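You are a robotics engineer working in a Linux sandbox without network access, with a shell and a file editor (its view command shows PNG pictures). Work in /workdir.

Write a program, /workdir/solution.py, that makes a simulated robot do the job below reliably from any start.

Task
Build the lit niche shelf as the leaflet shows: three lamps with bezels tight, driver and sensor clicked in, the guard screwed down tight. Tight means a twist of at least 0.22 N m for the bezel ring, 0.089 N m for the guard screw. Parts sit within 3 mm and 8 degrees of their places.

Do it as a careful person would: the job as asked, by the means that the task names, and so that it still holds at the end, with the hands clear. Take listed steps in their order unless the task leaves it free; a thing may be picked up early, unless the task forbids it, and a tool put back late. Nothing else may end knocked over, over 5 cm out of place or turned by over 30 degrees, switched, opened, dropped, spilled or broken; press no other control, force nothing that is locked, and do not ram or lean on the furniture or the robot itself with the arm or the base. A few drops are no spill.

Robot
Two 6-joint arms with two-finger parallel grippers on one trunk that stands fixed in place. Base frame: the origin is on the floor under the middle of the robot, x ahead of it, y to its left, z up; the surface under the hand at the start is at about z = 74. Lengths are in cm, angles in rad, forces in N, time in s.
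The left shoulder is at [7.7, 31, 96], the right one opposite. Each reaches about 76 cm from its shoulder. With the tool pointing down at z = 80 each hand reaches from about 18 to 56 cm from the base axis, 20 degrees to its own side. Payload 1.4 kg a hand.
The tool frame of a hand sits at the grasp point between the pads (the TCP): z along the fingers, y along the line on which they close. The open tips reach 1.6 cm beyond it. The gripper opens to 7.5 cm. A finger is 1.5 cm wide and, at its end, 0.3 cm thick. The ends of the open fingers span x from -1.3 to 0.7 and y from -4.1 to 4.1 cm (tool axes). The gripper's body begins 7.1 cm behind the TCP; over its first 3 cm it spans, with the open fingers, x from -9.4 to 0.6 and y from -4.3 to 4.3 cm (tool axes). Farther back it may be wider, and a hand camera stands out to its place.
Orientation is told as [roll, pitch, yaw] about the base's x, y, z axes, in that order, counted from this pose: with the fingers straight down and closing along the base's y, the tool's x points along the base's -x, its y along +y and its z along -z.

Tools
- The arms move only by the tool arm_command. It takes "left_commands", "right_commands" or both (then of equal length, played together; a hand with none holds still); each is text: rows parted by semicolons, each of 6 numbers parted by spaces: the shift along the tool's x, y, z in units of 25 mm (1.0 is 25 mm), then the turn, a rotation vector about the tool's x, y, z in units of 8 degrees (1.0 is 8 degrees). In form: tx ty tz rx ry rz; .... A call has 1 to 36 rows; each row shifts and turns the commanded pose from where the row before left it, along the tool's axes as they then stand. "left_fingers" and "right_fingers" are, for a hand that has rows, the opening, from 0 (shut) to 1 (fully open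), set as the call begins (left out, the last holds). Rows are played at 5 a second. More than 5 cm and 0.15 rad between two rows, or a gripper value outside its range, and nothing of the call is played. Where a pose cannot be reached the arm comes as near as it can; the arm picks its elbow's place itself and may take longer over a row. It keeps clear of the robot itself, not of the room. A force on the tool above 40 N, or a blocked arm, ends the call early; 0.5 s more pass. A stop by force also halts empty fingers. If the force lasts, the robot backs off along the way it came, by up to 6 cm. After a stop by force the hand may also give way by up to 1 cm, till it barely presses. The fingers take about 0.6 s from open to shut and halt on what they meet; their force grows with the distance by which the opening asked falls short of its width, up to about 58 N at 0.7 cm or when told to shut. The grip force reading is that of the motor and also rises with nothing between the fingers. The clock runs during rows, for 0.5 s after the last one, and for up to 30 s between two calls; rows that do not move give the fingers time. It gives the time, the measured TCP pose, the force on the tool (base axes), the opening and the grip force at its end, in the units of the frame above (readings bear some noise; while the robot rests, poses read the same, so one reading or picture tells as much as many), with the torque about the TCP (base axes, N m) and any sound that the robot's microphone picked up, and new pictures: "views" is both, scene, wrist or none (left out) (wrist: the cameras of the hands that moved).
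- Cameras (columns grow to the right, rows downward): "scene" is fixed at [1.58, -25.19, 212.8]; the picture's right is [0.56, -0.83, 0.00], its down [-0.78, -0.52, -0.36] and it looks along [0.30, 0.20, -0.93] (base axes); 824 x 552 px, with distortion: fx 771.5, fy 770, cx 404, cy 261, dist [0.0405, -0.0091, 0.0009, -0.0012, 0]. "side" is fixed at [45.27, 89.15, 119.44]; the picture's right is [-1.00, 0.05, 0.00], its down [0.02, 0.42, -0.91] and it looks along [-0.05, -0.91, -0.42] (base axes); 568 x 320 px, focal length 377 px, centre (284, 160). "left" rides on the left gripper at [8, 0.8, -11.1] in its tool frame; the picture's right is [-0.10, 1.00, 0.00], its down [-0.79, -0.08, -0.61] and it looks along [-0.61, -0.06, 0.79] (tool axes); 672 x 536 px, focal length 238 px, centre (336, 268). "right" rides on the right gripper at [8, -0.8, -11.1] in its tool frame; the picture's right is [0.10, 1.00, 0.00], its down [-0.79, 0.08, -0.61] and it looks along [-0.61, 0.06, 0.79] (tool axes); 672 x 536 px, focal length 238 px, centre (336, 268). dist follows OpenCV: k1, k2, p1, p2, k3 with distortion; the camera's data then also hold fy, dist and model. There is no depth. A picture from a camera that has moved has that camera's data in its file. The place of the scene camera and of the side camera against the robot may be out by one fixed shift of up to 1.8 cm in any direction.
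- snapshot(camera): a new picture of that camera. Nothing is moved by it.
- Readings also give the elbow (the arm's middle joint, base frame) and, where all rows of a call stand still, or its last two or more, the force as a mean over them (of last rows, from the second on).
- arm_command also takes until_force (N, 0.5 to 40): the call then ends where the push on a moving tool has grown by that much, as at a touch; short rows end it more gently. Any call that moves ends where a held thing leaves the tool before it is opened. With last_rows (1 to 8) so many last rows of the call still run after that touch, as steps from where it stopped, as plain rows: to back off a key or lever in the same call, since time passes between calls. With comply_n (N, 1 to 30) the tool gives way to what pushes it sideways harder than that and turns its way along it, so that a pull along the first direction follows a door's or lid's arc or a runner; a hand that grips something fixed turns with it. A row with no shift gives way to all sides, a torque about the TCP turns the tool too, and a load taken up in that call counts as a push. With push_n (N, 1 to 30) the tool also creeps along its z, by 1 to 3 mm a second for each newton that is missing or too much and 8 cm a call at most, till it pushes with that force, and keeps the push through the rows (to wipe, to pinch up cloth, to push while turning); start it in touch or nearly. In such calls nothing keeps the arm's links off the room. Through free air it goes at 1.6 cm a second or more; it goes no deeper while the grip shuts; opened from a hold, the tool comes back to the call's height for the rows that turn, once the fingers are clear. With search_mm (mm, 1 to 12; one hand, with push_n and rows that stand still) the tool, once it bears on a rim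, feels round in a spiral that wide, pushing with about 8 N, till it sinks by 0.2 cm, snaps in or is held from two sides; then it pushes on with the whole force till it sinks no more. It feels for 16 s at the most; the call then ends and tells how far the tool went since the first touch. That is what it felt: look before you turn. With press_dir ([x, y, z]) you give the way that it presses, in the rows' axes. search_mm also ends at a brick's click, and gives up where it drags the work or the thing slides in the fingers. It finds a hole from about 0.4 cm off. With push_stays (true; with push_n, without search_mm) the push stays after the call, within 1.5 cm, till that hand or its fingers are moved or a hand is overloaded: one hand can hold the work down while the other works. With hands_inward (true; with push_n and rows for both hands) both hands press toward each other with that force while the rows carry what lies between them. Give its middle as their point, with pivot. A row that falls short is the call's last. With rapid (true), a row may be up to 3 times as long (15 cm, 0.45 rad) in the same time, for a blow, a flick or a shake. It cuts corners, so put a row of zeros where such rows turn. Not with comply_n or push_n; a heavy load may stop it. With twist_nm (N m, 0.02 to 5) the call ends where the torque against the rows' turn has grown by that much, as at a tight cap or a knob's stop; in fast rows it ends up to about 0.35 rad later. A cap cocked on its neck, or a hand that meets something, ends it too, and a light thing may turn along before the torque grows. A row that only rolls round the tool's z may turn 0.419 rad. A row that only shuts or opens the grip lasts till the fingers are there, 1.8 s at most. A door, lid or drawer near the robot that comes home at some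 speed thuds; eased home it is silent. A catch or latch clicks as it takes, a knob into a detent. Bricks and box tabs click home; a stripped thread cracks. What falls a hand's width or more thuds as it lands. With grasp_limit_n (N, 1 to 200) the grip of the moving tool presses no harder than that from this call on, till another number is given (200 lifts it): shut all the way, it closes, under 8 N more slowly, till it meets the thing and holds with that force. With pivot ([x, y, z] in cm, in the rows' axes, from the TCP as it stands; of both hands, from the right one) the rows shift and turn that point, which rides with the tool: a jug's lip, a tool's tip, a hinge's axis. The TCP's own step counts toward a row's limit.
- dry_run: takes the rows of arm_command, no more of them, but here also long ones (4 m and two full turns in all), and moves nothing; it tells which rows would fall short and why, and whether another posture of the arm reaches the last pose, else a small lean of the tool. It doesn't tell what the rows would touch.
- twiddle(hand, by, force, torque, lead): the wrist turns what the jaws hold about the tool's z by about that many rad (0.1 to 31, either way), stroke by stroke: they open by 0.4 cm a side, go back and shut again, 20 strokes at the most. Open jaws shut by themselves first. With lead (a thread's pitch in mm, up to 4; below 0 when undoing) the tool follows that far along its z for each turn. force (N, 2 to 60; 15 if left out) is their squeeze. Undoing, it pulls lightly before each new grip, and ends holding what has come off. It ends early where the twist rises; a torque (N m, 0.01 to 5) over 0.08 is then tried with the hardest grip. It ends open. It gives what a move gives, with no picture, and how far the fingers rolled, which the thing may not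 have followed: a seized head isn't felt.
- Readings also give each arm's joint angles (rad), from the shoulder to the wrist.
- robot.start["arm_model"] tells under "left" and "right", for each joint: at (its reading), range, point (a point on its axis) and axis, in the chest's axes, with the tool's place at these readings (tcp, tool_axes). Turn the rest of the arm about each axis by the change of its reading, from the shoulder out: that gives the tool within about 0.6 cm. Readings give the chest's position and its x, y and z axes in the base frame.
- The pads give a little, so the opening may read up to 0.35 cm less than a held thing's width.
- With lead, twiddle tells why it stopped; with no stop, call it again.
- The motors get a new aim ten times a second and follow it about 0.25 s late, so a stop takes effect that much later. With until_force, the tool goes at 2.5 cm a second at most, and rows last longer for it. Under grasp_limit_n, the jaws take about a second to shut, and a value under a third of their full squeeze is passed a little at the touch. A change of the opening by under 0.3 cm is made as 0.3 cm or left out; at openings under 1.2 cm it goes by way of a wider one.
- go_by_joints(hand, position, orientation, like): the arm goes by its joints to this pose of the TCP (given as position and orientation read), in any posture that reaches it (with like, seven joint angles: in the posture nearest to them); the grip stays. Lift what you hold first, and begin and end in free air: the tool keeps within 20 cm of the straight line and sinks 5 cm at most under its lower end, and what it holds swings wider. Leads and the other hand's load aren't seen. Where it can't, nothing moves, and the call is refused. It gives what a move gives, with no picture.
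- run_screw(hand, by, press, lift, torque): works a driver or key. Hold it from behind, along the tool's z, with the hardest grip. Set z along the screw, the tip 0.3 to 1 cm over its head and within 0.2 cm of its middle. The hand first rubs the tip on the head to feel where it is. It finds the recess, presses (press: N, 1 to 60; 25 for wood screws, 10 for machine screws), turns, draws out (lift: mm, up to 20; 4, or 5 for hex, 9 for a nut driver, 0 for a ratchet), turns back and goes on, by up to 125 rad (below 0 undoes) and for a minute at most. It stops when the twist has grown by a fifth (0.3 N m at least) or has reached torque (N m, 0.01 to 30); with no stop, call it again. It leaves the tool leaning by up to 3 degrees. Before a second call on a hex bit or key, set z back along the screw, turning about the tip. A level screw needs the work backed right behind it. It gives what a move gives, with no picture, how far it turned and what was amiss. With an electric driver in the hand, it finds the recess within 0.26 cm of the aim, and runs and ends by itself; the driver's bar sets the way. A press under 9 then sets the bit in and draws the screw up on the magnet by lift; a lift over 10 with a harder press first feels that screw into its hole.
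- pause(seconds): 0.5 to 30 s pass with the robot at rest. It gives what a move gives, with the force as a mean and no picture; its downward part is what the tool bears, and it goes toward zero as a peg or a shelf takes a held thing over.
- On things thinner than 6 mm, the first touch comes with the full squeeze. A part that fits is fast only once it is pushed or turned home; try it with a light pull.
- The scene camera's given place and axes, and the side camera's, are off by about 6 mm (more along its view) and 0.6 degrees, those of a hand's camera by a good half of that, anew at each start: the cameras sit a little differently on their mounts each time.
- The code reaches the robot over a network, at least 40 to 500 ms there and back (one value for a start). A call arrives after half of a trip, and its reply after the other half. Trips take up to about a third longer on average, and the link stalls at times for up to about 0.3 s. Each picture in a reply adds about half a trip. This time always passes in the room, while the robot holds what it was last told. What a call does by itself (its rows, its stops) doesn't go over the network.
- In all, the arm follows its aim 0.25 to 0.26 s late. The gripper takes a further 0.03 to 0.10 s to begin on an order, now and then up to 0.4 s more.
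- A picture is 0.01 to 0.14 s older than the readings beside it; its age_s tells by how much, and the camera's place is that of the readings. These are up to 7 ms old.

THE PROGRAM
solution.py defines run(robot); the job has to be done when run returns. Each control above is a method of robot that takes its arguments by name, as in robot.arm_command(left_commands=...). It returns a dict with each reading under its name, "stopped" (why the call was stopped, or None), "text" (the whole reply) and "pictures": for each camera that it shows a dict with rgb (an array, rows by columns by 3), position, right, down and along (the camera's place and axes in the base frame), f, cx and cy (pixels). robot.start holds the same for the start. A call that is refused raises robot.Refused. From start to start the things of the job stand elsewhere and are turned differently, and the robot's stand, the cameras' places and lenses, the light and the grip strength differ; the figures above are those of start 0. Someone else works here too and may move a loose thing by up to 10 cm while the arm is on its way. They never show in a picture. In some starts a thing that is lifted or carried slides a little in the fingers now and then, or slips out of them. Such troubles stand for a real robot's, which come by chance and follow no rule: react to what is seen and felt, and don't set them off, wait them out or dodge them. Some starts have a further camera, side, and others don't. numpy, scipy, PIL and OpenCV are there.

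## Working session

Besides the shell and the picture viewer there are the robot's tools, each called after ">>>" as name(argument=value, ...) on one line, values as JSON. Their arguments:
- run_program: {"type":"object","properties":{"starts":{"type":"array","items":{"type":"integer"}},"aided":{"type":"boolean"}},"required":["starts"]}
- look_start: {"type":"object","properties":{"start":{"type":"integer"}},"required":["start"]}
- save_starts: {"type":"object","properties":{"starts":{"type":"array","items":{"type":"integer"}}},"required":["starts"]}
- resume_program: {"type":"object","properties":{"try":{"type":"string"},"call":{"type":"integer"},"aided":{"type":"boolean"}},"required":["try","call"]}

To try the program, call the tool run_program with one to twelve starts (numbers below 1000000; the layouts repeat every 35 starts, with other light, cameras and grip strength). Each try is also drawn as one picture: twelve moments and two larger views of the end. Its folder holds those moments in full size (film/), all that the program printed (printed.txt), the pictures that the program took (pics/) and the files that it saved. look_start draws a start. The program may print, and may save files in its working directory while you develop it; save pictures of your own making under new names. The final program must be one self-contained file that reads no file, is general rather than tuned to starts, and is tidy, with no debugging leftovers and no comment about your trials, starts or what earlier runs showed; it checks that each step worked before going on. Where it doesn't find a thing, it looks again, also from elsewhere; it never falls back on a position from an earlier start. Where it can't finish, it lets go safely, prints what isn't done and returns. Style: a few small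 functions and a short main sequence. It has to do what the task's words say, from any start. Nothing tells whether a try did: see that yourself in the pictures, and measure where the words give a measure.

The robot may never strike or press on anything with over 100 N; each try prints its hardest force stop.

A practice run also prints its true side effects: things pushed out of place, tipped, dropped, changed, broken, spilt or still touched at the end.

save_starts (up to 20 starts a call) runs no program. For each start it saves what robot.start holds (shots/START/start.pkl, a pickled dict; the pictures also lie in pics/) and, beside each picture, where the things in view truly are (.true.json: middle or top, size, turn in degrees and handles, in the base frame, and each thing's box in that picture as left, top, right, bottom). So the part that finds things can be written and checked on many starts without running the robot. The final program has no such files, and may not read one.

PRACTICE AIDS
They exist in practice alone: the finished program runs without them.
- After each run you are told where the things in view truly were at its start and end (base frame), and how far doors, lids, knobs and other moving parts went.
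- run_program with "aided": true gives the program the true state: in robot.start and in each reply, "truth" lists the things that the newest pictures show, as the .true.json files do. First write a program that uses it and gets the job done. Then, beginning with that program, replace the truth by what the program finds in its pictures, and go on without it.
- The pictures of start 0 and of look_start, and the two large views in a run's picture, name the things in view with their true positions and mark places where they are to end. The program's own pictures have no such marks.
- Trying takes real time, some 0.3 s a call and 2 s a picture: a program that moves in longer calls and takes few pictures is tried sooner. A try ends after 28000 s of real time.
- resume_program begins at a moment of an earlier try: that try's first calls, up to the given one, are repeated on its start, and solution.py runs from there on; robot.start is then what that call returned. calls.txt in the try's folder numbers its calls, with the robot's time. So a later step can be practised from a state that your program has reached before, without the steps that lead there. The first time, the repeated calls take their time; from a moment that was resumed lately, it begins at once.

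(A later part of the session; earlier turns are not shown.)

```bash
cd /workdir; cat src/d_arm.py src/f_rig.py
```

```text
# ---------------------------------------------------------------- one arm

OPEN = 7.5
HARDEST = 200
CLEAR = 81.3
STIFFNESS = np.array([80.0, 80.0, 80.0, 10.0, 10.0, 10.0])
BACKLASH = np.array([1.7, 0, 0, 0, 0, 0.5]) / 1000
RUN_IN = np.outer([4, 4, 3.2, 2.4, 1.8, 1.3, 0.9, 0.6, 0.3, 0], [-6, -10, -12, 10, -8, -6]) / 1000
MOST_BIAS = np.repeat([0.7, 0.02], 3)
# An arm's errors: the zeros of its six joints, then a shift and a tilt of the whole arm.
USUAL_ERRORS = np.array([0, 0.005, 0, 0, 0, 0, 0, 0, 0.3, 0, -0.012])
ERROR_SPREAD = np.array([0.012, 0.009, 0.009, 0.05, 0.035, 0.05, 3, 3, 3, 0.006, 0.006])


class Arm:
    """An arm with soft joints. `q` are its joints as read, `aim` as commanded, `pose` is where the tool truly is."""

    def __init__(self, robot, side):
        self.robot, self.side, self.sign = robot, side, SIDES[side]
        self.shoulder = np.array([6.0, 30 * self.sign])
        self.mount = CAMERA[side]
        self.set_errors(USUAL_ERRORS)
        self.q, self.play, self.bias = None, np.zeros(6), np.zeros(6)
        self.load = None        # what it holds, as a part whose pose is in the tool's frame
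        self.origin = None      # the pose of the tool at which that was taken
        self.weight = 0.0
        self.parked = self.clicked = False
        self.read(robot.start)
        self.aim = self.q

    def set_errors(self, errors):
        middle = move(42, 20 * self.sign, 82)
        self.offset, self.frame = errors[:6], middle @ pose_of(np.r_[errors[6:], 0]) @ inv(middle)

    def first_doubt(self):
        """The covariance of its errors, which leave the tool within a centimetre or so in front of the robot."""
        sure = np.diag(1 / ERROR_SPREAD ** 2)
        for x, y in ((30, 10), (48, 10), (48, 35), (30, 45)):
            J = 100 * jacobian(inverse(hand_at([x, y * self.sign, 82], 0), self.sign), self.sign)[:3]
            J = np.c_[J, np.eye(3), np.cross([X, Y], [x - 42, (y - 20) * self.sign, 0]).T]
            sure += J.T @ J / 0.7 ** 2
        return np.linalg.inv(sure)

    def read(self, reply):
        tool = move(*reply[self.side + "_position"])
        tool[:3, :3] = Rotation.from_euler("xyz", reply[self.side + "_orientation"]).as_matrix()
        q = inverse(tool @ DOWN, self.sign)
        if self.q is not None:
            self.play = np.clip(self.play + self.q - q, -BACKLASH, BACKLASH)
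        self.q, self.reply = q, reply
        self.width, self.squeeze = reply[self.side + "_width"], reply[self.side + "_grasp_force"]

    def slack(self, q):
        """What the true joint angles have over the readings: zero errors and sag."""
        s, e, w, r = np.moveaxis(q[..., 1:5], -1, 0)
        reach = UPPER_ARM * np.sin(s) - FOREARM[0] * np.sin(-s - e) - FOREARM[2] * np.cos(s + e)
        return self.offset + np.stack([0 * s, 0.00026 * (reach - 33), 0 * s, 0.011 * np.sin(s + e + w),
                                       0.0107 * np.cos(r), 0 * s], -1)

    @property
    def joints(self):
        return self.q + self.slack(self.q) + self.play

    @property
    def pose(self):
        return self.frame @ forward(self.joints, self.sign)

    @property
    def holds(self):
        return self.load is not None and self.width > 0.7 * self.load.kind.width - 0.35

    def margins(self, poses):
        """The angle that each joint has left at these poses, then the hand's room from the body (dm)."""
        q = inverse(inv(self.frame) @ poses, self.sign)
        both = np.array([q - self.slack(q), inverse(poses, self.sign)])
        room = (body_clearance(forward(both[0], self.sign)) - 0.7) / 10
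        return np.concatenate([np.minimum(both - LOW, HIGH - both).min(0), room[..., None]], -1)

    def within_reach(self, T, margin=0.13):
        """The pose, shifted as far as is needed to leave elbow and wrist this angle and to clear the body."""
        back = np.r_[self.shoulder - T[:2, 3], 0] / norm(self.shoulder - T[:2, 3])
        while self.margins(T)[2:4].min() < margin and norm(self.shoulder - T[:2, 3]) > 20:
            T = move(*0.2 * back) @ T
        while self.margins(T)[6] < margin and T[0, 3] < 36:
            T = move(0.2, 0, 0.1) @ T
        return T

    def aim_at(self, T, push=0.0):
        """The joint command that brings the tool to a pose, where it then pushes down with this many N."""
        T = self.within_reach(move(*self.bias[:3]) @ swung(T, self.bias[3:]), 0.02)
        true = inverse(inv(self.frame) @ T, self.sign)
        bend = jacobian(true, self.sign)[2] * (self.weight - push) / STIFFNESS
        return np.clip(true - self.slack(true) + bend, LOW + 0.005, HIGH - 0.005)

    def send(self, aims, width=None, rest=0, **options):
        """Command these joint angles one after the other."""
        rows = []
        for aim in aims:
            n = int(abs(aim - self.aim).max() / 0.25) + 1
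            while True:
                poses = [forward(q, self.sign) for q in np.linspace(self.aim, aim, n + 1)]
                steps = np.array([step_of(inv(a) @ b) for a, b in zip(poses, poses[1:])])
                excess = max(norm(steps[:, :3]).max() / 4, norm(steps[:, 3:]).max() / 0.14)
                if excess <= 1:
                    break
                n = int(n * excess) + 1
            rows += list(steps)
            self.aim = aim
        self.run_rows(rows + [np.zeros(6)] * rest, width, **options)

    def call(self, control, **arguments):
        try:
            self.read(control(**arguments))
        except self.robot.Refused as refusal:
            self.aim = self.q
            raise Stopped(f"a move of the {self.side} arm was refused") from refusal

    def run_rows(self, rows, width=None, **options):
        self.parked = False
        if width is not None:
            options[self.side + "_fingers"] = float(np.clip(width / OPEN, 0, 1))
        rows = [" ".join(f"{v:.6f}" for v in row / np.repeat([2.5, np.radians(8)], 3)) for row in rows]
        for first in range(0, len(rows), 36):
            self.call(self.robot.arm_command, **{self.side + "_commands": ";".join(rows[first:first + 36])}, **options)
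            trace("send", self)
            self.clicked |= "snap" in self.reply["text"] or "click" in self.reply["text"]
            if self.reply["stopped"] or "out of reach" in self.reply["text"]:
                self.aim = self.q
                raise Stopped(f"the {self.side} arm was stopped: {self.reply['stopped'] or 'out of reach'}")

    def straight(self, goal, step=2.0, **options):
        here = self.pose
        whole = step_of(inv(here) @ goal)
        n = int(max(norm(whole[:3]) / step, norm(whole[3:]) / 0.1)) + 1
        self.send([self.aim_at(between(here, goal, t)) for t in np.arange(1, n + 1) / n], **options)

    def aloft(self, T):
        """The pose, raised till the hand and its load clear all that stands on the table."""
        points = hand_points(self.width)
        if self.load:
            points = np.r_[points, carry(self.load.pose, self.load.kind.outline())]
        return self.within_reach(raised(T, max(0, CLEAR - carry(T, points)[:, 2].min())))

    def travel(self, goal, **options):
        """Go up, across and down."""
        if self.margins(self.within_reach(goal, 0.02)).min() < -0.06:
            raise Unreachable(f"the {self.side} arm can't reach where it should go")
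        here = self.pose
        whole = step_of(inv(here) @ goal)
        if norm(whole[3:]) < 0.1 and norm((goal - here)[:2, 3]) < 2.5 and goal[2, 3] > here[2, 3] - 1:
            return self.straight(goal, **options)
        ends = [inverse(self.aloft(T), self.sign) for T in (here, goal)]
        path = [self.aloft(forward(q, self.sign)) for q in np.linspace(*ends, int(abs(ends[1] - ends[0]).max() / 0.11) + 2)]
        path = [path[0]] * int(path[0][2, 3] > here[2, 3] + 1) + path + [path[-1]] * int(path[-1][2, 3] > goal[2, 3] + 1)
        self.bias = self.bias / 2
        self.send([self.aim_at(T) for T in path + [goal]], **options)

    def lower(self, goal, last=0.0):
        """Come down on a pose, the last cm in a straight line; gives the tool's miss.

        All joints run in the same way each time, so that their friction always holds them back alike.
        """
        top, here = raised(goal, last), self.pose
        path = [self.aim_at(raised(here, top[2, 3] + 1 - here[2, 3]))] * int(here[2, 3] < top[2, 3] - 0.3)
        path += list(np.clip(self.aim_at(top) + RUN_IN, LOW + 0.005, HIGH - 0.005))
        path += [self.aim_at(raised(goal, z)) for z in np.linspace(last, 0, int(np.ceil(last / 0.3)) + 1)[1:]]
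        self.send(path, rest=1)
        pose = self.pose
        return np.r_[(pose - goal)[:3, 3], goal[:3, :3] @ step_of(inv(goal) @ pose)[3:]]

    def rehearse(self, goal, within=0.07, tries=3):
        """Come down in free air, to learn by how much the tool misses."""
        for k in range(tries):
            miss = self.lower(goal)
            trace("rehearse", miss * [10, 10, 10, 57, 57, 57])
            good = norm(miss[:3] * [1, 1, 0.4]) < within
            self.bias = np.clip(self.bias - miss * np.repeat([0.85, 0.6], 3) / (1 + 0.7 * k + good), -MOST_BIAS, MOST_BIAS)
            if good:
                break

    def feel(self, T, over):
        """By how much the hand is held up when it comes down on a pose."""
        self.travel(raised(T, over + 1))
        self.rehearse(raised(T, over + 0.4), within=0.12, tries=2)
        return self.lower(raised(T, -0.5), over + 0.9)[2] - 0.5

    def press(self, force, at=None, rest=1, **options):
        self.send([self.aim_at(self.pose if at is None else at, force)], rest=rest, **options)

    def open(self, width):
        self.send([], width=width, rest=2)

    def shut(self, force):
        """Close the fingers gently, then squeeze with this many N. The hardest grip is to be had only in one go."""
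        if force == HARDEST:
            return self.send([], width=0, rest=5, grasp_limit_n=force)
        self.send([], width=0, rest=4, grasp_limit_n=min(force, 12))
        for more in (0, 3, -3):
            if self.squeeze > 0.8 * force or self.width < 0.3:
                break
            self.send([], width=0, rest=2, grasp_limit_n=force + more)

    def jump(self, goal):
        """Go to a pose by the joints, which also makes the commanded pose known again after a stop."""
        self.bias = np.zeros(6)
        aim = self.aim_at(goal)
        told = forward(aim, self.sign)
        angles = Rotation.from_matrix((told @ DOWN)[:3, :3]).as_euler("xyz")
        self.call(self.robot.go_by_joints, hand=self.side, position=told[:3, 3].tolist(), orientation=angles.tolist())
        self.aim = self.q if self.reply["stopped"] else aim

    def park(self):
        """Go out of the scene camera's way."""
        if not self.parked:
            goal = hand_at([22, 50 * self.sign, 92], 0.8 * self.sign)
            if self.pose[2, 3] < 90:
                self.travel(raised(goal, -1))
            self.jump(goal)
            self.parked = True

    def viewpoint(self, point, swing=0.0, height=6.0):
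        """A pose from which the hand's camera sees this point well."""
        way = point[:2] - self.shoulder
        tilt = np.clip((norm(way) - 40) / 36, 0, 0.65)
        return self.within_reach(hand_at(point + height * Z, np.arctan2(way[1], way[0]) + swing, tilt), 0.2)

    def look(self):
        self.send([], rest=1, views="wrist")
        view = View(self.reply["pictures"][self.side], self.pose @ self.mount)
        for sign in (-1, 1):
            for part in (np.r_[FINGER_INSIDE[:6], FINGER_OUTSIDE[:5]],
                         np.r_[FINGER_INSIDE[4:], FINGER_OUTSIDE[4:], FINGER_ROOT]):
                view.hide(carry(self.pose, on_finger(part, self.width, sign)))
        view.hide(carry(self.pose, [[x, y, -6.2] for x in (0.3, -40) for y in (-7, 7)] + [[6, y, -14] for y in (-7, 7)]))
        return view

    def outline(self):
        """Sets of points whose hulls cover the arm."""
        frames, cube = links(self.joints, self.sign), shifted(move(), *[(-4.5, 4.5)] * 3)[:, :3, 3]
        limbs = [np.r_[frames[a][:3, 3] + cube, frames[b][:3, 3] + cube] for a, b in ((0, 2), (2, 3), (3, 5))]
        return limbs + [carry(self.pose, [[x, y, z] for x, z in ((1, 2), (-10, -6), (11, -10), (0, -18)) for y in (-5.5, 5.5)])]

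    def calibrate_camera(self, picture):
        """Find how the camera sits on the hand, from the outline of the fingers."""
        view, edges = View(picture, CAMERA[self.side]), finger_edges(self.width)
        poses = shifted(move(), span(0.9, 0.1), span(0.9, 0.1), span(0.6, 0.3))
        start = poses[np.argmax(edge_scores(view, edges[::2], poses))]
        fit = Fit(view, lambda eye: edges, move(), [0.3] * 3 + [0.005] * 3, (5, 3, 2, 2, 2), start)
        trace("camera", self.side, fit.share, step_of(fit.pose))
        if fit.share > 0.75:
            self.mount = inv(fit.pose) @ CAMERA[self.side]
        return fit.share > 0.75


# ---------------------------------------------------------------- both arms and what is known of the table

PATIENCE = 5400     # s on the robot's clock, after which nothing is tried again


class Rig:
    """The arms, the shelf and the parts. A Kalman filter over the arms' errors and the shelf's place
    ties the arms and the cameras together."""

    def __init__(self, robot):
        self.robot = robot
        self.arms = [Arm(robot, side) for side in SIDES]
        self.state = np.r_[USUAL_ERRORS, USUAL_ERRORS, 0, 0, 0]
        self.doubt = block_diag(*[arm.first_doubt() for arm in self.arms], np.eye(3))
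        self.scene_shift = np.zeros(3)
        self.fitted = []        # parts on the shelf, with their poses in its frame
        self.loose = []         # what the scene camera takes for parts, the likeliest first
        self.strays = []        # parts that were let go somewhere and should be looked for there first
        self.misses = []        # poses of the tool at which a grasp has failed
        self.corners = []       # places beside which a tray has been pushed away
        self.troubles = 0       # how often the present step has gone wrong
        self.edge = self.trays = self.clutter = self.bare = None

    @property
    def shelf(self):
        return move(*self.state[-3:-1], SHELF_TOP) @ turn(self.state[-1] * Z)

    @property
    def late(self):
        return max(arm.reply["time_s"] for arm in self.arms) > PATIENCE

    def put_shelf(self, T, shift, angle):
        self.state[-3:] = *T[:2, 3], yaw_of(T)
        self.doubt[-3:], self.doubt[:, -3:] = 0, 0
        self.doubt[-3:, -3:] = np.diag([shift, shift, angle]) ** 2

    def set_state(self, state):
        self.state = state
        for arm, errors in zip(self.arms, state[:-3].reshape(2, -1)):
            arm.set_errors(errors)

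    def learn(self, arm, seen, vagueness):
        """Take in that this arm's camera sees the shelf at the pose `seen`."""
        relative, before = inv(arm.pose) @ seen, self.state
        noise = (vagueness * np.diag([0.08, 0.08, 0.08, 0.004, 0.004, 0.002])) ** 2
        self.doubt += np.diag(([0.001] * 6 + [0.04] * 3 + [0] * 2) * 2 + [0.1, 0.1, 0.005]) ** 2

        def miss(state):
            self.set_state(state)
            return step_of(relative @ inv(self.shelf) @ arm.pose)

        state = before
        for _ in range(2):
            r = miss(state)
            H = np.array([(r - miss(state + 1e-5 * e)) / 1e-5 for e in np.eye(len(state))]).T
            gain = self.doubt @ H.T @ np.linalg.inv(H @ self.doubt @ H.T + noise)
            state = before + gain @ (r + H @ (state - before))
        self.doubt = self.doubt - gain @ H @ self.doubt
        trace("learn", arm.side, miss(before) * [10, 10, 10, 57, 57, 57], miss(state) * [10, 10, 10, 57, 57, 57])
        self.set_state(state)

    def shelf_edges(self, eye):
        """The edges of the shelf and of the parts on it, as far as they are in sight."""
        edges = SHELF_EDGES
        for part in self.fitted:
            if part.kind is not SCREW:
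                edges = unhidden(edges, eye, part.pose, part.kind.half, part.kind.radius + 0.15)
                edges = np.r_[edges, placed(part.pose, part.kind.edges(carry(inv(part.pose), eye)))]
        return edges

    def find_shelf(self, view, reach, angle):
        """The shelf as this picture shows it, searched within this many cm and rad of where it was."""
        step = max(0.12, reach / 14)
        poses = np.concatenate([shifted(self.shelf @ turn(a * Z), span(reach, step), span(reach, step))
                                for a in span(angle, 0.03)])
        scores = edge_scores(view, self.shelf_edges(carry(inv(self.shelf), view.eye))[::3], poses, 1.5 + reach / 3)
        spread = [reach / 3] * 3 + [angle / 3] * 3
        fits = [Fit(view, self.shelf_edges, self.shelf, spread, (8, 6, 4, 3, 2, 2) if reach > 1.5 else (4, 3, 2), poses[k])
                for k in np.argsort(-scores)[:1 + 5 * (reach > 1.5)]]
        return max(fits, key=lambda fit: fit.score)

    def shelf_fits(self, view):
        """Fits of the shelf from ever wider searches, each with the share and the number of edge points it should have.

        The last is for a camera that may look some degrees beside where it is thought to.
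        """
        if self.trays:
            yield self.find_shelf(view, 1.2, 0.03), 0.45, 35
            yield self.find_shelf(view, 3, 0.12), 0.55, 60
        swings = np.array([view.pose @ turn(a * X + b * Y) @ inv(view.pose) for a in span(0.22, 0.016) for b in span(0.22, 0.016)])
        poses = np.concatenate([swings @ self.shelf @ turn(a * Z) for a in span(0.12, 0.04)])
        best = poses[np.argsort(-edge_scores(view, SHELF_EDGES[::3], poses, 2.5))[:6]]
        fits = [Fit(view, self.shelf_edges, T, [1.5] * 3 + [0.06] * 3, (8, 6, 4, 3, 2, 2)) for T in best]
        yield max(fits, key=lambda fit: fit.score), 0.62, 120

    def sight_shelf(self, arm, view, covered=None):
        """Learn from this picture of the arm's camera; gives the shelf's pose as that picture shows it."""
        view, covered = copy(view), Part(arm.load.kind, arm.pose @ arm.load.pose) if arm.load else covered
        if covered:
            view.free = view.free.copy()
            view.hide(carry(covered.pose, covered.kind.outline()), 4)
        for fit, share, count in self.shelf_fits(view):
            trace("shelf", {35: 1.2, 60: 3}.get(count, 9), fit.count, round(fit.share, 2))
            if fit.share > share and fit.count > count:
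                relative = inv(arm.pose) @ fit.pose
                if norm((fit.pose - self.shelf)[:2, 3]) > 0.7 and self.trays:
                    self.put_shelf(fit.pose, 0.5, 0.03)
                self.learn(arm, fit.pose, max(1, 140 / fit.count))
                return arm.pose @ relative
        raise Trouble("the shelf is not where it was")

    def nearest(self, point):
        return min(self.arms, key=lambda arm: norm(point[:2] - arm.shoulder))

    def use(self, arm):
        """Have the other arm stand aside."""
        for other in self.arms:
            if other is not arm:
                other.park()
        return arm

    def scene(self):
        self.use(None)
        view = View(self.robot.snapshot(camera="scene")["pictures"]["scene"])
        view.pose[:3, 3] += self.scene_shift
        for arm in self.arms:
            for points in arm.outline():
                view.hide(points)
        return Scene(view)

    def study_shelf(self, swings=(0.0, -0.7, 0.7)):
        for arm in self.arms:
            for swing in swings:
                self.use(arm).travel(arm.viewpoint(self.shelf[:3, 3], swing * arm.sign, 8), width=OPEN)
                self.sight_shelf(arm, arm.look())

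    def calibrate(self):
        """Find the shelf and the table, and learn the arms' and the cameras' errors."""
        for arm in self.arms:
            arm.calibrate_camera(self.robot.start["pictures"][arm.side])
        scene = self.scene()
        seen, edge = scene.shelf(self.shelf_edges), scene.table_edge()
        self.put_shelf(seen, 1.5, 0.015)
        self.study_shelf()
        self.scene_shift = (self.shelf - seen)[:3, 3]
        self.edge, *self.trays = [move(*self.scene_shift) @ T for T in [edge] + scene.trays(edge, seen)]

    def refind_shelf(self):
        seen = self.scene().shelf(self.shelf_edges, self.shelf)
        if norm(step_of(inv(self.shelf) @ seen) * [1, 1, 0, 0, 0, 15]) > 1.2:
            self.put_shelf(seen, 1.0, 0.02)
            self.study_shelf()

    def wanted(self, kind):
        return len(kind.seats) - sum(part.kind is kind for part in self.fitted)

    def seated(self, kind, seat):
        return next((part for part in self.fitted if part.kind is kind and part.distance(seat[:3, 3]) == 0), None)

    def missed(self, part):
        """How often the hands have failed where this part lies."""
        return sum(part.distance(T[:3, 3]) < 1.5 for T in self.misses)

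    def on_shelf(self):
        return [Part(SHELF, self.shelf)] + [Part(part.kind, self.shelf @ part.pose) for part in self.fitted]

    def surface(self, point):
        """The height of what lies under a point: shelf, tray or table."""
        if gap(self.shelf, SHELF.half, point) == 0:
            return SHELF_TOP
        return TRAY_TOP if any(gap(T, TRAY, point) < 0.3 for T in self.trays) else TABLE

    def sweep(self):
        """The table as the hands' cameras show it from above."""
        for arm in self.arms:
            for x, y in ((10, 18), (32, 18), (32, 42), (10, 42)):
                self.use(arm).travel(arm.viewpoint(carry(self.edge, [x, y * arm.sign, 0]), 0, 14), width=OPEN)
                yield Scene(arm.look())

    def survey(self, closely=False):
        """See where the loose parts may be and what else stands on the table."""
        scene, found = self.scene(), []
        shelf, *fitted = self.on_shelf()
        where = (carry(inv(self.edge), level(TABLE))[..., 0] > 0.5) & (FROM_SHOULDER < 77)
        for part in fitted:
            where &= part.distance(GRID) > 0.8
        for each in self.sweep() if closely else [scene]:
            for kind in filter(self.wanted, PARTS):
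                spots = each.spots(kind, self.wanted(kind) + (12 if kind is SCREW else 2), where)
                if kind.leans and kind is not BEZEL and not closely:    # one that leans may show as just a pale blob
                    blob = [(PALE, 0, 0.7 * kind.radius), (SHADED, kind.radius + 1.2, kind.radius + 1.8)]
                    spots += [(score / 8, T) for score, T in each.spots(kind, 10, where, blob) if score > 0.45]
                for score, T in spots:
                    height = 0.5 if kind is SCREW else kind.height
                    T[:3, 3] = on_level(each.view, T[:3, 3], self.surface(T[:3, 3]) + height)
                    surface = self.surface(T[:3, 3])
                    found.append((score / (3 if surface == SHELF_TOP else 1.5 if surface > TABLE and kind is SCREW else 1), Part(kind, T)))
        self.loose = []
        for _, part in sorted(found, key=lambda each: -each[0]):
            if all(other.kind is not part.kind or other.distance(part.middle) > 0.5 for other in self.loose):
                self.loose.append(part)
        self.clutter = scene.clutter() * where * (shelf.distance(GRID) > 2.5)
        self.bare = where & (likeness(scene.tones, SHADED) > 0.3) & scene.free

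    def likely(self):
        return [part for kind in PARTS for part in [p for p in self.loose if p.kind is kind][:self.wanted(kind)]]
```

```bash
cd /workdir; cat src/g_parts.py src/h_plan.py
```

```text
# ---------------------------------------------------------------- parts in the hands' pictures

def leanings(most):
    """Upright, and leaning to all sides by up to this angle."""
    rings = np.linspace(0, most, round(most / 0.27) + 1)[1:]
    return [move()] + [turn(t * np.array([np.cos(a), np.sin(a), 0])) for t in rings for a in np.arange(8) * PI / 4]


def levelled(T):
    """The pose with its z upright, or straight down if it is nearer to that."""
    return swung(T, np.cross(T[:3, 2] * np.sign(T[2, 2]), Z))


def across(view, T, reach, step):
    """The pose, shifted over a grid that faces the camera."""
    return view.pose @ shifted(inv(view.pose) @ T, span(reach, step), span(reach, step))


def best_of(view, kind, poses, blur=1.5):
    poses = np.array(poses)
    edges = kind.edges(carry(inv(poses[len(poses) // 2]), view.eye))
    return poses[np.argmax(edge_scores(view, edges, poses, blur))]


def refit(view, kind, T, shift=0.5):
    """The fit of a part that lies near this pose; level, unless the picture speaks against it."""
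    lean, twist, scale = 0.02 + kind.leans / 3, 0.2 if kind.ways else 1e-4, 0.05 if kind.lying else 0.003
    fit = Fit(view, kind.edges, T, [shift] * 3 + [lean, lean, twist], (4, 3, 2, 2), scale=scale)
    if abs(fit.pose[2, 2]) < (0.996 if kind is MODULE else 0.975):
        return fit
    flat = Fit(view, kind.edges, levelled(fit.pose), [shift] * 3 + [0.006, 0.006, twist], (3, 2, 2), scale=scale)
    return flat if flat.score > 0.85 * fit.score else fit


def usual_turns(kind):
    if any(kind.half):
        return [turn((a + b) * Z) @ turn(c * Y) for a in (0, PI) for b in span(0.1, 0.1) for c in span(0.25, 0.25)]
    return leanings(kind.leans) + [kind.resting(turn(PI * Y), -kind.height * Z)] * (kind is SENSOR)


def module_marks(view, T):
    """Whether the picture shows copper where a module in this pose has its pins, or yellow in the middle of its face."""
    points = np.vstack([0 * Z] + [arc(z * Z, radius, Z, 32)[:, :3] for z in (-1.95, -2.2) for radius in (0.9, 1.1)])
    red, green, blue = np.log(sample(view.image, view.project(carry(T, points))) + 8).T
    copper = (red - green)[1:]
    return copper.max() > max(np.percentile(copper, 70) + 0.15, 0.33) or (carry(inv(T), view.eye)[2] > 0 and green[0] > blue[0] + 1)


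def spot_upset_module(view, foot):
    """Score and pose of the best fit of a module that lies on its face or stands on its rim near a point of a surface."""
    starts = []
    for R in [turn(PI * Y)] + MODULE.on_side(24, PI / 2):
        poses = shifted(MODULE.resting(R, foot), span(2.6, 0.2), span(2.6, 0.2))
        scores = edge_scores(view, module_edges(carry(inv(poses[len(poses) // 2]), view.eye))[::2], poses, 2.0)
        starts.append((scores.max(), poses[np.argmax(scores)]))
    fits = [Fit(view, module_edges, T, [0.5, 0.5, 0.05, 0.02, 0.02, 0.15], (4, 3, 2, 2), axes=move(), scale=0.02)
            for _, T in sorted(starts, key=lambda each: -each[0])[:8]]
    return max(((fit.share * module_marks(view, fit.pose), fit.pose) for fit in fits), key=lambda each: each[0])


def search_part(view, kind, near, reach=2.0):
    """The best fit of a part within reach of a pose."""
    near, starts = move(*near[:3, 3]) @ turn(yaw_of(near) * Z), []
    for R in usual_turns(kind):
        poses = shifted(near @ R, span(reach, 0.2), span(reach, 0.2), span(1, 1))
        scores = edge_scores(view, kind.edges(carry(inv(near @ R), view.eye))[::2], poses, 2.0)
        starts.append((scores.max(), poses[np.argmax(scores)]))
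    fits = []
    for _, T in sorted(starts, key=lambda each: -each[0])[:5]:
        T = refit(view, kind, T).pose
        if kind.ways and not any(kind.half):
            poses = [T @ turn(a * Z) for a in np.arange(0, 2 * PI / kind.ways, 0.08)]
            T = max(poses, key=lambda T: edge_scores(view, kind.edges(carry(inv(T), view.eye)), T, 1.0))
        fits.append(refit(view, kind, T))
    return max(fits, key=lambda fit: fit.score)


def paint_sensor(view, T, middle):
    """How blue the sensor looks round this pixel. Its stem is white; its cap mirrors the ceiling or the table."""
    ring, eye, image = arc(0 * Z, 1, Z, 24)[:, :3], carry(inv(T), view.eye), np.zeros((400, 400), np.uint8)
    sight = (T[:3, 3] - view.eye) / norm(T[:3, 3] - view.eye)
    for radius, top, bottom in [(0.8, -1.0, -2.2), (1.08, 0, -1.0)][::1 if eye[2] > -1 else -1]:
        upper, lower = radius * ring + top * Z, radius * ring + bottom * Z
        faces = [(np.array([upper[k], lower[k], lower[k - 1], upper[k - 1]]), ring[k] + ring[k - 1]) for k in range(24)]
        for corners, out in faces + [(upper, Z), (lower, -Z)] + [(0.375 * ring, Z)] * (top == 0):
            normal = T[:3, :3] @ out / norm(out)
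            up = normal[2] + 0.3 if top else (sight - 2 * (sight @ normal) * normal)[2]
            blue = 250 if norm(corners[0]) < 0.5 else np.interp(up, [-0.4, 0.8], [20, 95 if top else 115])
            if (eye - corners[0]) @ out > 0:
                cv2.fillConvexPoly(image, (4 * (view.project(carry(T, corners)) - middle + 50)).astype(np.int32), blue)
    return cv2.GaussianBlur(cv2.resize(image, (100, 100), interpolation=cv2.INTER_AREA).astype(np.float32), (0, 0), 1)


def match_sensor(view, poses, reach):
    """Score and pose of the best match of the sensor on its side, within reach of one of these poses."""
    blue, matches = np.log((view.image[..., 2] + 8) / (view.image[..., 0] + 8)), []
    blue[view.free == 0] = np.median(blue[view.free > 0])
    for T in poses:
        middle, pixel = view.project(carry(T, -1.1 * Z)), max(carry(inv(view.pose), T[:3, 3])[2], 5) / view.focal[0]
        painted, n = paint_sensor(view, T, middle), round(reach / pixel)
        near = cv2.dilate((painted > 5).astype(np.uint8), np.ones((11, 11)))
        patch = cv2.getRectSubPix(blue, (100 + 2 * n,) * 2, np.clip(middle, 0, np.array(blue.shape[::-1]) - 1).tolist())
        scores = cv2.matchTemplate(patch, painted, cv2.TM_CCOEFF_NORMED, mask=near)
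        _, score, _, at = cv2.minMaxLoc(np.where(abs(scores) < 1, scores, 0))
        matches.append((score, move(*view.pose[:3, :2] @ (np.array(at) - n) * pixel) @ T))
    return max(matches, key=lambda match: match[0])


def track_sensor(view, T, reach, yaws):
    """The same near one pose, turned by any of these angles and in both of the ways in which it comes to lie."""
    turns = [turn((yaw_of(T) + a) * Z) @ turn(tilt * Y) for a in yaws for tilt in (1.29, PI / 2)]
    return match_sensor(view, [move(*carry(T, -1.1 * Z)) @ R @ move(z=1.1) for R in turns], reach)


def spot_sensor(view, foot):
    """The same near a point of a surface."""
    _, T = match_sensor(view, [SENSOR.resting(R, foot) for R in SENSOR.on_side(16)], 2.0)
    return track_sensor(view, move(*on_level(view, T[:3, 3], foot[2] + 1.1) - T[:3, 3]) @ T, 0.6, span(PI, PI / 20))


def blank_shelf(rig, view):
    """Mask what belongs on the shelf; gives the pixels of the guard's tabs, on which a screw may lie."""
    fit, tabs = rig.find_shelf(view, 1.2, 0.03), np.zeros_like(view.free)
    shelf = fit.pose if fit.share > 0.45 else rig.shelf
    for mark in SHELF_MARKS:
        view.hide(carry(shelf, corners(*mark)), 1)
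    for part in rig.fitted:
        outline = carry(raised(part.pose, 0 if part.fast else part.kind.short), part.kind.outline())
        view.hide(carry(shelf, np.maximum(outline, [-np.inf, -np.inf, 0])), 1)
    for hole in SCREW_HOLES * (not rig.wanted(GUARD)):
        hull = view.hull(carry(shelf, corners(POCKET + 0.95 * (hole - POCKET) + 0.1 * Z, 1.27, 0.97)))
        cv2.fillConvexPoly(tabs, hull, 1)
        cv2.polylines(view.free, [hull], True, 0, 3)
    return tabs * view.free > 0


def metal(rig, view, point):
    """How much each pixel differs from what is around it as bare steel does, in spots as small as a screw at this point."""
    tabs = gap(rig.shelf, SHELF.half, point) < 3 and blank_shelf(rig, view)
    if norm(point[:2] - carry(rig.trays[1], SENSOR_CUP)[:2]) < 8:
        view.hide(carry(rig.trays[1], arc(SENSOR_CUP, 1.2, Z, 16)[:, :3]), 1)
    rgb, plain = view.rgb.copy(), (view.free > 0) & ~np.asarray(tabs)
    rgb[~plain] = np.median(rgb[plain], 0)
    over_wood = np.log((view.rgb + np.float32(8)) / (cv2.medianBlur(rgb, 41) + np.float32(8)))
    bluer, lighter = over_wood[..., 2] - over_wood[..., 0], over_wood[..., 1]
    shine = np.clip(np.maximum(bluer / 0.2, (abs(lighter + 0.1) - 0.3) / 0.5 + 5 * np.minimum(bluer, 0)), 0, 1)
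    if np.any(tabs):
        light = np.log(view.rgb[tabs, 1] + 8.0)
        shine[tabs] = np.interp(light - np.percentile(light, 60), [-0.9, -0.6, 0.08, 0.3], [1, 0, 0, 1])
    solid = cv2.GaussianBlur(shine, (0, 0), 1) * view.free > 0.62
    _, spots, boxes, _ = cv2.connectedComponentsWithStats(solid.astype(np.uint8))
    large = norm(boxes[:, 2:4]) > 3.8 * view.focal[0] / carry(inv(view.pose), point)[2]
    return shine * view.free * (cv2.dilate((large[spots] & solid).astype(np.uint8), np.ones((5, 5))) == 0)


def match_head(view, T, reach):
    """Score and pose of the best match of a screw's head, which is bright when seen from straight above."""
    poses, view = across(view, T, reach, 0.05), copy(view)
    pixels = view.project(carry_all(poses, np.vstack([arc(-0.1 * Z, r, Z, 16)[:, :3] for r in (0.32, 0.52)])))
    ring, around = np.split(np.log(sample(view.image, pixels)[..., 1:].mean(-1) + 15), 2, -1)
    scores = np.sort(np.clip(ring - around, -1, 1), -1)[:, :12].mean(-1)
    view.free = np.ones_like(view.free)
    return scores.max(), Fit(view, SCREW.edges, poses[np.argmax(scores)], [0.1, 0.1] + [1e-4] * 4, (2, 2), scale=0.05).pose


def match_screw(view, shine, poses):
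    """Score and pose of the best match of a screw's outline among these poses, which are all turned alike."""
    T, mask = poses[len(poses) // 2], np.zeros((64, 64), np.uint8)
    middle, outline = view.project(carry(T, -0.6 * Z)), SCREW.outline()
    if T[2, 2] > 0.99:
        outline[:, 2] = np.maximum(outline[:, 2], -1.25)
    for points in np.split(carry(T, outline), 2):
        hull = cv2.convexHull((16 * (view.project(points) - middle + 32)).astype(np.int32))
        cv2.fillConvexPoly(mask, hull, 255, cv2.LINE_AA, 4)
    away = cv2.distanceTransform((mask < 70).astype(np.uint8), cv2.DIST_L2, 3)
    offsets = np.argwhere(away < 4.5)[:, ::-1] - 32
    inside, sector = away[away < 4.5] == 0, (np.arctan2(*offsets.T) % (2 * PI) // (PI / 3))
    zones = np.array([inside] + [~inside & (sector == k) for k in range(6)], np.float32).T
    pixels = view.project(carry_all(poses, -0.6 * Z[None])) + offsets
    free = sample(view.free, pixels)
    means = (sample(shine, pixels) * free) @ zones / np.maximum(free @ zones, 0.5 * zones.sum(0) + 1e-6)
    scores = means[:, 0] - 0.7 * means[:, 1:].mean(1) - 0.4 * means[:, 1:].max(1)
    return scores.max(), poses[np.argmax(scores)]


def spot_screw(rig, view, foot, reach):
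    """Scores and poses of a screw that stands or lies near this point of a surface, one for each way it may be turned."""
    shine, grid = metal(rig, view, foot), span(reach, 0.12)
    standing = [move(), turn(PI * Y)]
    rough = [match_screw(view, shine, shifted(SCREW.resting(R, foot), grid, grid)) for R in standing + SCREW.on_side(12)]
    middle = Part(SCREW, max(rough, key=lambda match: match[0])[1]).middle
    matches = [match_screw(view, shine, across(view, SCREW.resting(R, np.r_[middle[:2], foot[2]]), 0.6, 0.06))
               for R in standing + SCREW.on_side(36)]
    head = match_head(view, SCREW.resting(move(), foot), reach)
    return [head if head[0] > 0.55 else matches[0]] + matches[1:]


def settle(rig, part, eye):
    """Add a line of sight to a small part, and put the part where these lines meet what it rests on."""
    part.sightings.append((eye, part.pose[:3, 3].copy()))
    ways = [(point - eye) / norm(point - eye) for eye, point in part.sightings]
    rows = np.vstack([(np.eye(3) - np.outer(way, way)) / 0.04 for way in ways])
    wanted = np.concatenate([block @ point for block, (_, point) in zip(np.split(rows, len(ways)), part.sightings)])
    rest, options = part.pose[2, 3] - carry(part.pose, part.kind.outline())[:, 2].min(), []
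    for level, spread in ((TABLE, 0.15), (TRAY_TOP, 0.15), (SHELF_TOP, 0.15), (part.pose[2, 3] - rest, 1.0)):
        A, b = np.r_[rows, [Z / spread]], np.r_[wanted, (level + rest) / spread]
        point = np.linalg.lstsq(A, b, rcond=None)[0]
        odd = 4 * (rig.surface(point + part.middle - part.pose[:3, 3]) != level) + 4 * spread
        options.append((norm(A @ point - b) ** 2 + odd, point))
    trace("settle", part.kind.name, np.array([o[0] for o in options]), min(options, key=lambda option: option[0])[1])
    part.pose[:3, 3] = min(options, key=lambda option: option[0])[1]


def track(rig, view, part, reach):
    """The pose of a part that should lie within reach of where it was."""
    kind = part.kind
    if kind is SCREW:
        score, T = match_head(view, part.pose, reach)
        if score < 0.55 or part.pose[2, 2] < 0.9:
            score, T = match_screw(view, metal(rig, view, part.middle), across(view, part.pose, reach, 0.04))
        good = score > 0.25
    elif kind is SENSOR and part.lies:
        score, T = track_sensor(view, part.pose, reach, span(0.24, 0.06))
        good = score > 0.6
    else:
        fit = refit(view, kind, best_of(view, kind, across(view, part.pose, reach, 0.1)))
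        score, T, good = fit.share, fit.pose, fit.share > 0.55
    trace("track", kind.name, round(score, 2), (T - part.pose)[:3, 3], "tilt", np.degrees(tilt_of(T)).round())
    if not good:
        raise Trouble(f"the {kind.name} is not where it was")
    return T


def track_load(view, hand, load):
    """How a part sits in the fingers, between which it may have slid or tipped."""
    kind, pads, before = load.kind, move(z=1.3), hand @ load.pose
    if kind is SCREW:
        score, T = match_head(view, before, 0.6)
        trace("load", round(score, 2), (inv(hand) @ T - load.pose)[:3, 3] * 10)
        if score < 0.3:
            raise Trouble("the guard screw has moved in the fingers")
        return inv(hand) @ T
    axes, twist, scale = move(), 0.1 if kind.ways and not any(kind.half) else 0.02, 0.05 if kind.lying else 0.006
    axes[:3, :3] = np.c_[np.cross(hand[:3, 1], before[:3, 2]), hand[:3, 1], before[:3, 2]]
    tips = kind is not DIFFUSER     # its plain rim doesn't tell its tilt
    moved = best_of(view, kind, [hand @ move(x, 0, z) @ pads @ turn(a * Y) @ inv(pads) @ load.pose
                                 for x in span(0.9, 0.15) for z in span(0.6, 0.2) for a in span(0.36 * tips, 0.09)])
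    still, slid = (Fit(view, kind.edges, T, [0.3, 0.06, deep, roll, tip, twist], (3, 2, 2), axes=axes, scale=scale)
                   for T, deep, roll, tip in ((before, 0.06, 0.012, 0.04 if any(kind.half) else 0.008), (moved, 0.15, 0.05, 0.02 + 0.08 * tips)))
    sight = (view.eye - before[:3, 3]) / norm(view.eye - before[:3, 3])
    mirrored = not any(kind.half) and slid.pose[:3, 2] @ before[:3, 2] < (slid.pose[:3, 2] @ sight) * (before[:3, 2] @ sight)
    fit = slid if slid.score > 1.1 * still.score + 3 and slid.share > 0.55 and not mirrored else still
    trace("load", fit is slid, round(fit.share, 2), fit.count, step_of(inv(pads) @ inv(hand) @ fit.pose @ inv(load.pose) @ pads) * [10, 10, 10, 57, 57, 57])
    if fit.share < 0.45 and tips:
        raise Trouble(f"the {kind.name} has moved in the fingers")
    return inv(hand) @ fit.pose if fit.share > 0.45 else load.pose


# ---------------------------------------------------------------- choosing grasps and places

def same(part, other, roughly):
    """Whether these two are one thing. What the scene camera shows is known only roughly."""
    if roughly and part.kind is other.kind and other.distance(part.middle) == 0:
        return True
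    return norm(part.middle - other.middle) < 0.5 + 0.5 * other.kind.radius


class Ground:
    """How high things stand on the table, one part left out. Their sides slope, to keep the hand off them."""
    SLOPE = 1.6

    def __init__(self, rig, without=None):
        loose = [part for part in rig.likely() if rig.surface(part.middle) < SHELF_TOP]
        parts, clutter = loose + rig.on_shelf(), rig.clutter.copy()
        for part in parts + [without] * bool(without):
            clutter[part.distance(GRID) < (0.5 if part.kind is SCREW else 2.2)] = 0
        clutter = cv2.morphologyEx(clutter, cv2.MORPH_OPEN, disc(0.5)) | (GRID[..., 0] < 12)
        things = [(TRAY_TOP + 3.5, cv2.distanceTransform(1 - clutter, cv2.DIST_L2, 3) * CELL)]
        for T, holders in zip(rig.trays, HOLDERS):
            things.append((TRAY_TOP, gap(T, TRAY, GRID)))
            things += [(TRAY_TOP + at[2], np.maximum(gap(T @ move(*at), half, GRID) - r, 0)) for at, half, r in holders]
        things += [(carry(part.pose, part.kind.outline())[:, 2].max(), part.distance(GRID)) for part in parts
                   if without is None or not same(part, without, part in loose)]
        self.height = np.max([np.maximum(top - self.SLOPE * away, TABLE) for top, away in things], 0).astype(np.float32)
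        self.floor = np.where(np.minimum(*[gap(T, TRAY, GRID) for T in rig.trays]) == 0, TRAY_TOP, TABLE)
        flat = rig.bare | (without.distance(GRID) < 1.5 if without else False)
        self.room = sum(cv2.distanceTransform((flat & (self.floor == z) & (abs(self.height - z) < 0.01)).astype(np.uint8),
                                              cv2.DIST_L2, 3) for z in (TABLE, TRAY_TOP)) * CELL
        self.near_trays = (GRID[..., 1] < rig.trays[0][1, 3] + 19) & (GRID[..., 1] > rig.trays[1][1, 3] - 19)

    def under(self, points):
        return np.maximum(sample(self.height, cells(points)), TABLE)

    def free_places(self, kind, near, most=16):
        """Bare points of the table and the trays with room for a part and the fingers, those next to `near` first."""
        good = (self.room > kind.radius + max(kind.half) + 1.5) & (abs(FROM_SHOULDER - 35) < 12) & (GRID[..., 0] > 20)
        scores = good * self.near_trays / (1 + norm(GRID - near[:2])) / (1 + pin_costs(kind, self.floor))
        return [np.r_[GRID[at], self.floor[at]] for at in peaks(scores, 5 / CELL, 0, most)]


def pin_costs(kind, heights):
    """A module's pins may stick in the table's top, so it is rather put down on a tray."""
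    return 12 * (kind is MODULE) * (np.asarray(heights) < TRAY_TOP - 0.4)


def lowest(kind, poses):
    return carry_all(np.reshape(poses, (-1, 4, 4)), kind.outline())[..., 2].min(1)


def opening(kind):
    return min(kind.width + 1.7, OPEN)


def grasps(part):
    """Poses of the tool in the frame of a part."""
    kind = part.kind
    yaws = [0, PI] if any(kind.half) else np.arange(24) * PI / 12
    pitches = np.radians(np.arange(-132, 228, 6) if kind.lying else np.arange(-36, 49, 6))
    holds = [hand_at([*handle, -kind.depth], yaw, pitch) @ inv(pad_point(kind, pitch))
             for handle in kind.handles for yaw in yaws for pitch in pitches]
    if part.upset:
        holds += [hand_at(-0.95 * Z, yaw, pitch) @ move(0.1, 0, -1.1) for yaw in yaws for pitch in np.radians(np.arange(54, 320, 6))]
    if kind is SCREW:  # taken askew, it turns between the fingers; that will do to bring it to a better place
        side = inv(kind.resting(turn(kind.lying * Y), 0 * Z))
        holds += [side @ hand_at([0.15, 0, 0.3], yaw, pitch) @ inv(pad_point(kind, pitch))
                  for yaw in yaws if abs(np.sin(yaw)) > 0.4 for pitch in np.radians([-15, 0, 15, 30, 42, 48])]
    return np.array(holds)


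def pad_point(kind, pitch):
    """The place between the pads that goes to a part's grasping depth."""
    return move(0.12, 0, 1.3) if kind.lying else move(np.clip(1.5 * pitch, -0.5, 0.5), 0, 1.55)


def likes(kind, T):
    """All poses in which a part is the same as in this one."""
    n = kind.ways or 24
    return np.array([T @ turn(2 * PI * k / n * Z) for k in range(n)])


def costs(arm, ground, poses, width, steep=0.5):
    """How bad these poses of the tool are: for their tilt, the joints' limits and what the hand would touch."""
    cost = np.full(poses.shape[:-2], np.inf)
    ok = PI - tilt_of(poses) < max(0.92, 2 * steep - 0.1)
    margins = arm.margins(raised(poses[ok], 1.5)) - [0, 0, 0.08, 0, 0, 0, 0]
    ok[ok] = margins.min(-1) > 0.03
    if ok.any():
        margins, poses = margins[margins.min(-1) > 0.03], poses[ok]
        hand = hand_points(width)
        points, spare = carry_all(poses, hand), np.minimum(0.05 * norm(hand[:, ::2] - [0, 1.55]), 0.5) - 0.13
        deep = np.maximum((ground.under(points) - points[..., 2] + spare).max(-1), 0)
        cost[ok] = (((PI - tilt_of(poses)) / steep) ** 2 + (poses[:, 2, 1] / 0.3) ** 2
                    + 3 * np.exp(-margins / 0.13).sum(-1) + np.where(deep < 1.2, (deep / 0.2) ** 2, np.inf))
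    return cost


def fitting_costs(rig, arm, ground, poses, kind):
    """The same for poses at a seat, where the camera should be over the shelf, and straight over a screw."""
    if kind is SCREW:
        aslant = np.arccos(poses[..., 2, :3] @ [0.54, 0, -0.84])
        return costs(arm, ground, raised(poses, -0.3), 1.5) + np.where(aslant < 0.17, (aslant / 0.15) ** 2, np.inf)
    blind = gap(rig.shelf, (11, 4.5), carry_all(poses, np.array([[6.0, 0, 0]]))[..., 0, :])
    return costs(arm, ground, poses, opening(kind), 0.25) + (blind / 5) ** 2 * (kind is not SHELF)


def rests(kind, point, upset=False):
    """Poses in which a part may be put down at a point. From some of these tilts it falls on its side or its feet."""
    tilts = [0.7, 1.75] if upset else {SCREW: [kind.lying], SENSOR: [0, kind.lying, 1.85, PI]}.get(kind, [0])
    return [kind.resting(R, point) for tilt in tilts for R in kind.on_side(12, tilt)]


def plan(rig, part, seat):
    """The arm and the grasp for a part, where to put it down if it can't go straight to its seat, and the grasp's cost.

    `seat` is in the base frame; with None the part only goes out of the way.
    """
    kind, ground, width = part.kind, Ground(rig, part), opening(part.kind)
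    if not kind.ways or part.upset:     # its x is taken to point downhill, or else away from the robot
        way = -Z if abs(part.pose[2, 2]) < 0.99 else np.r_[part.middle[:2] - rig.nearest(part.middle).shoulder, 0]
        way = way @ part.pose[:3, :3]
        part.pose = part.pose @ turn(np.arctan2(way[1], way[0]) * Z)
    holds = grasps(part)
    hands = part.pose @ holds
    again = sum(6 * (norm((hands - T)[:, :3, :3].reshape(-1, 9)) < 0.6) * (norm((hands - T)[:, :3, 3]) < 1.5) for T in rig.misses)
    askew = 3 * (abs(holds[:, 2, 1]) > 0.1)
    aslant = np.where((kind is SCREW) & (abs(hands[:, 2, 1]) > 0.15), np.inf, 0)     # both fingers have to touch down
    take = np.array([costs(arm, ground, hands, width) + again + askew + aslant for arm in rig.arms])
    give = np.zeros_like(take)
    if seat is not None:
        ends = likes(kind, raised(seat, kind.short))[:, None] @ holds
        give = np.array([fitting_costs(rig, arm, ground, ends, kind).min(0) for arm in rig.arms])
    total, stages = (take + give + (np.inf if seat is None or part.upset else 0))[:, None], [None]
    if total.min() > 6 + 3 * (kind is SCREW) and kind is not SHELF:
        near = np.array([30, 50 * np.sign(part.pose[1, 3])]) if seat is None else rig.shelf[:2, 3]
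        stages += [T for point in ground.free_places(kind, near) for T in rests(kind, point, part.upset)]
    if len(stages) > 1:
        put, ahead = np.array([costs(arm, ground, np.array(stages[1:])[:, None] @ holds, width) for arm in rig.arms]), give
        put += pin_costs(kind, lowest(kind, stages[1:]))[:, None]
        for _ in range(3):
            later = (put + (ahead + askew)[:, None]).min((0, 2))[:, None] + 4
            ahead = np.minimum(give, (put + later).min(1))
        total = np.concatenate([total, take[:, None] + put + later], 1)
    a, s, g = np.unravel_index(np.argmin(total), total.shape)
    trace("plan", kind.name, part.pose[:3, 3], "tilt", np.degrees(tilt_of(part.pose)).round(), rig.arms[a].side, "direct",
          total[:, 0].min().round(1), "best", total.min().round(1), "take", take[a, g].round(1), "hand tilt",
          np.degrees(PI - tilt_of(part.pose @ holds[g])).round(), None if s == 0 else (stages[s][:3, 3], np.degrees(tilt_of(stages[s])).round()))
    if np.isinf(total.min()) or take[a, g] > 16:
        raise Unreachable(f"no hand can take the {kind.name} where it lies")
    return rig.arms[a], holds[g], stages[s], take[a, g]
```

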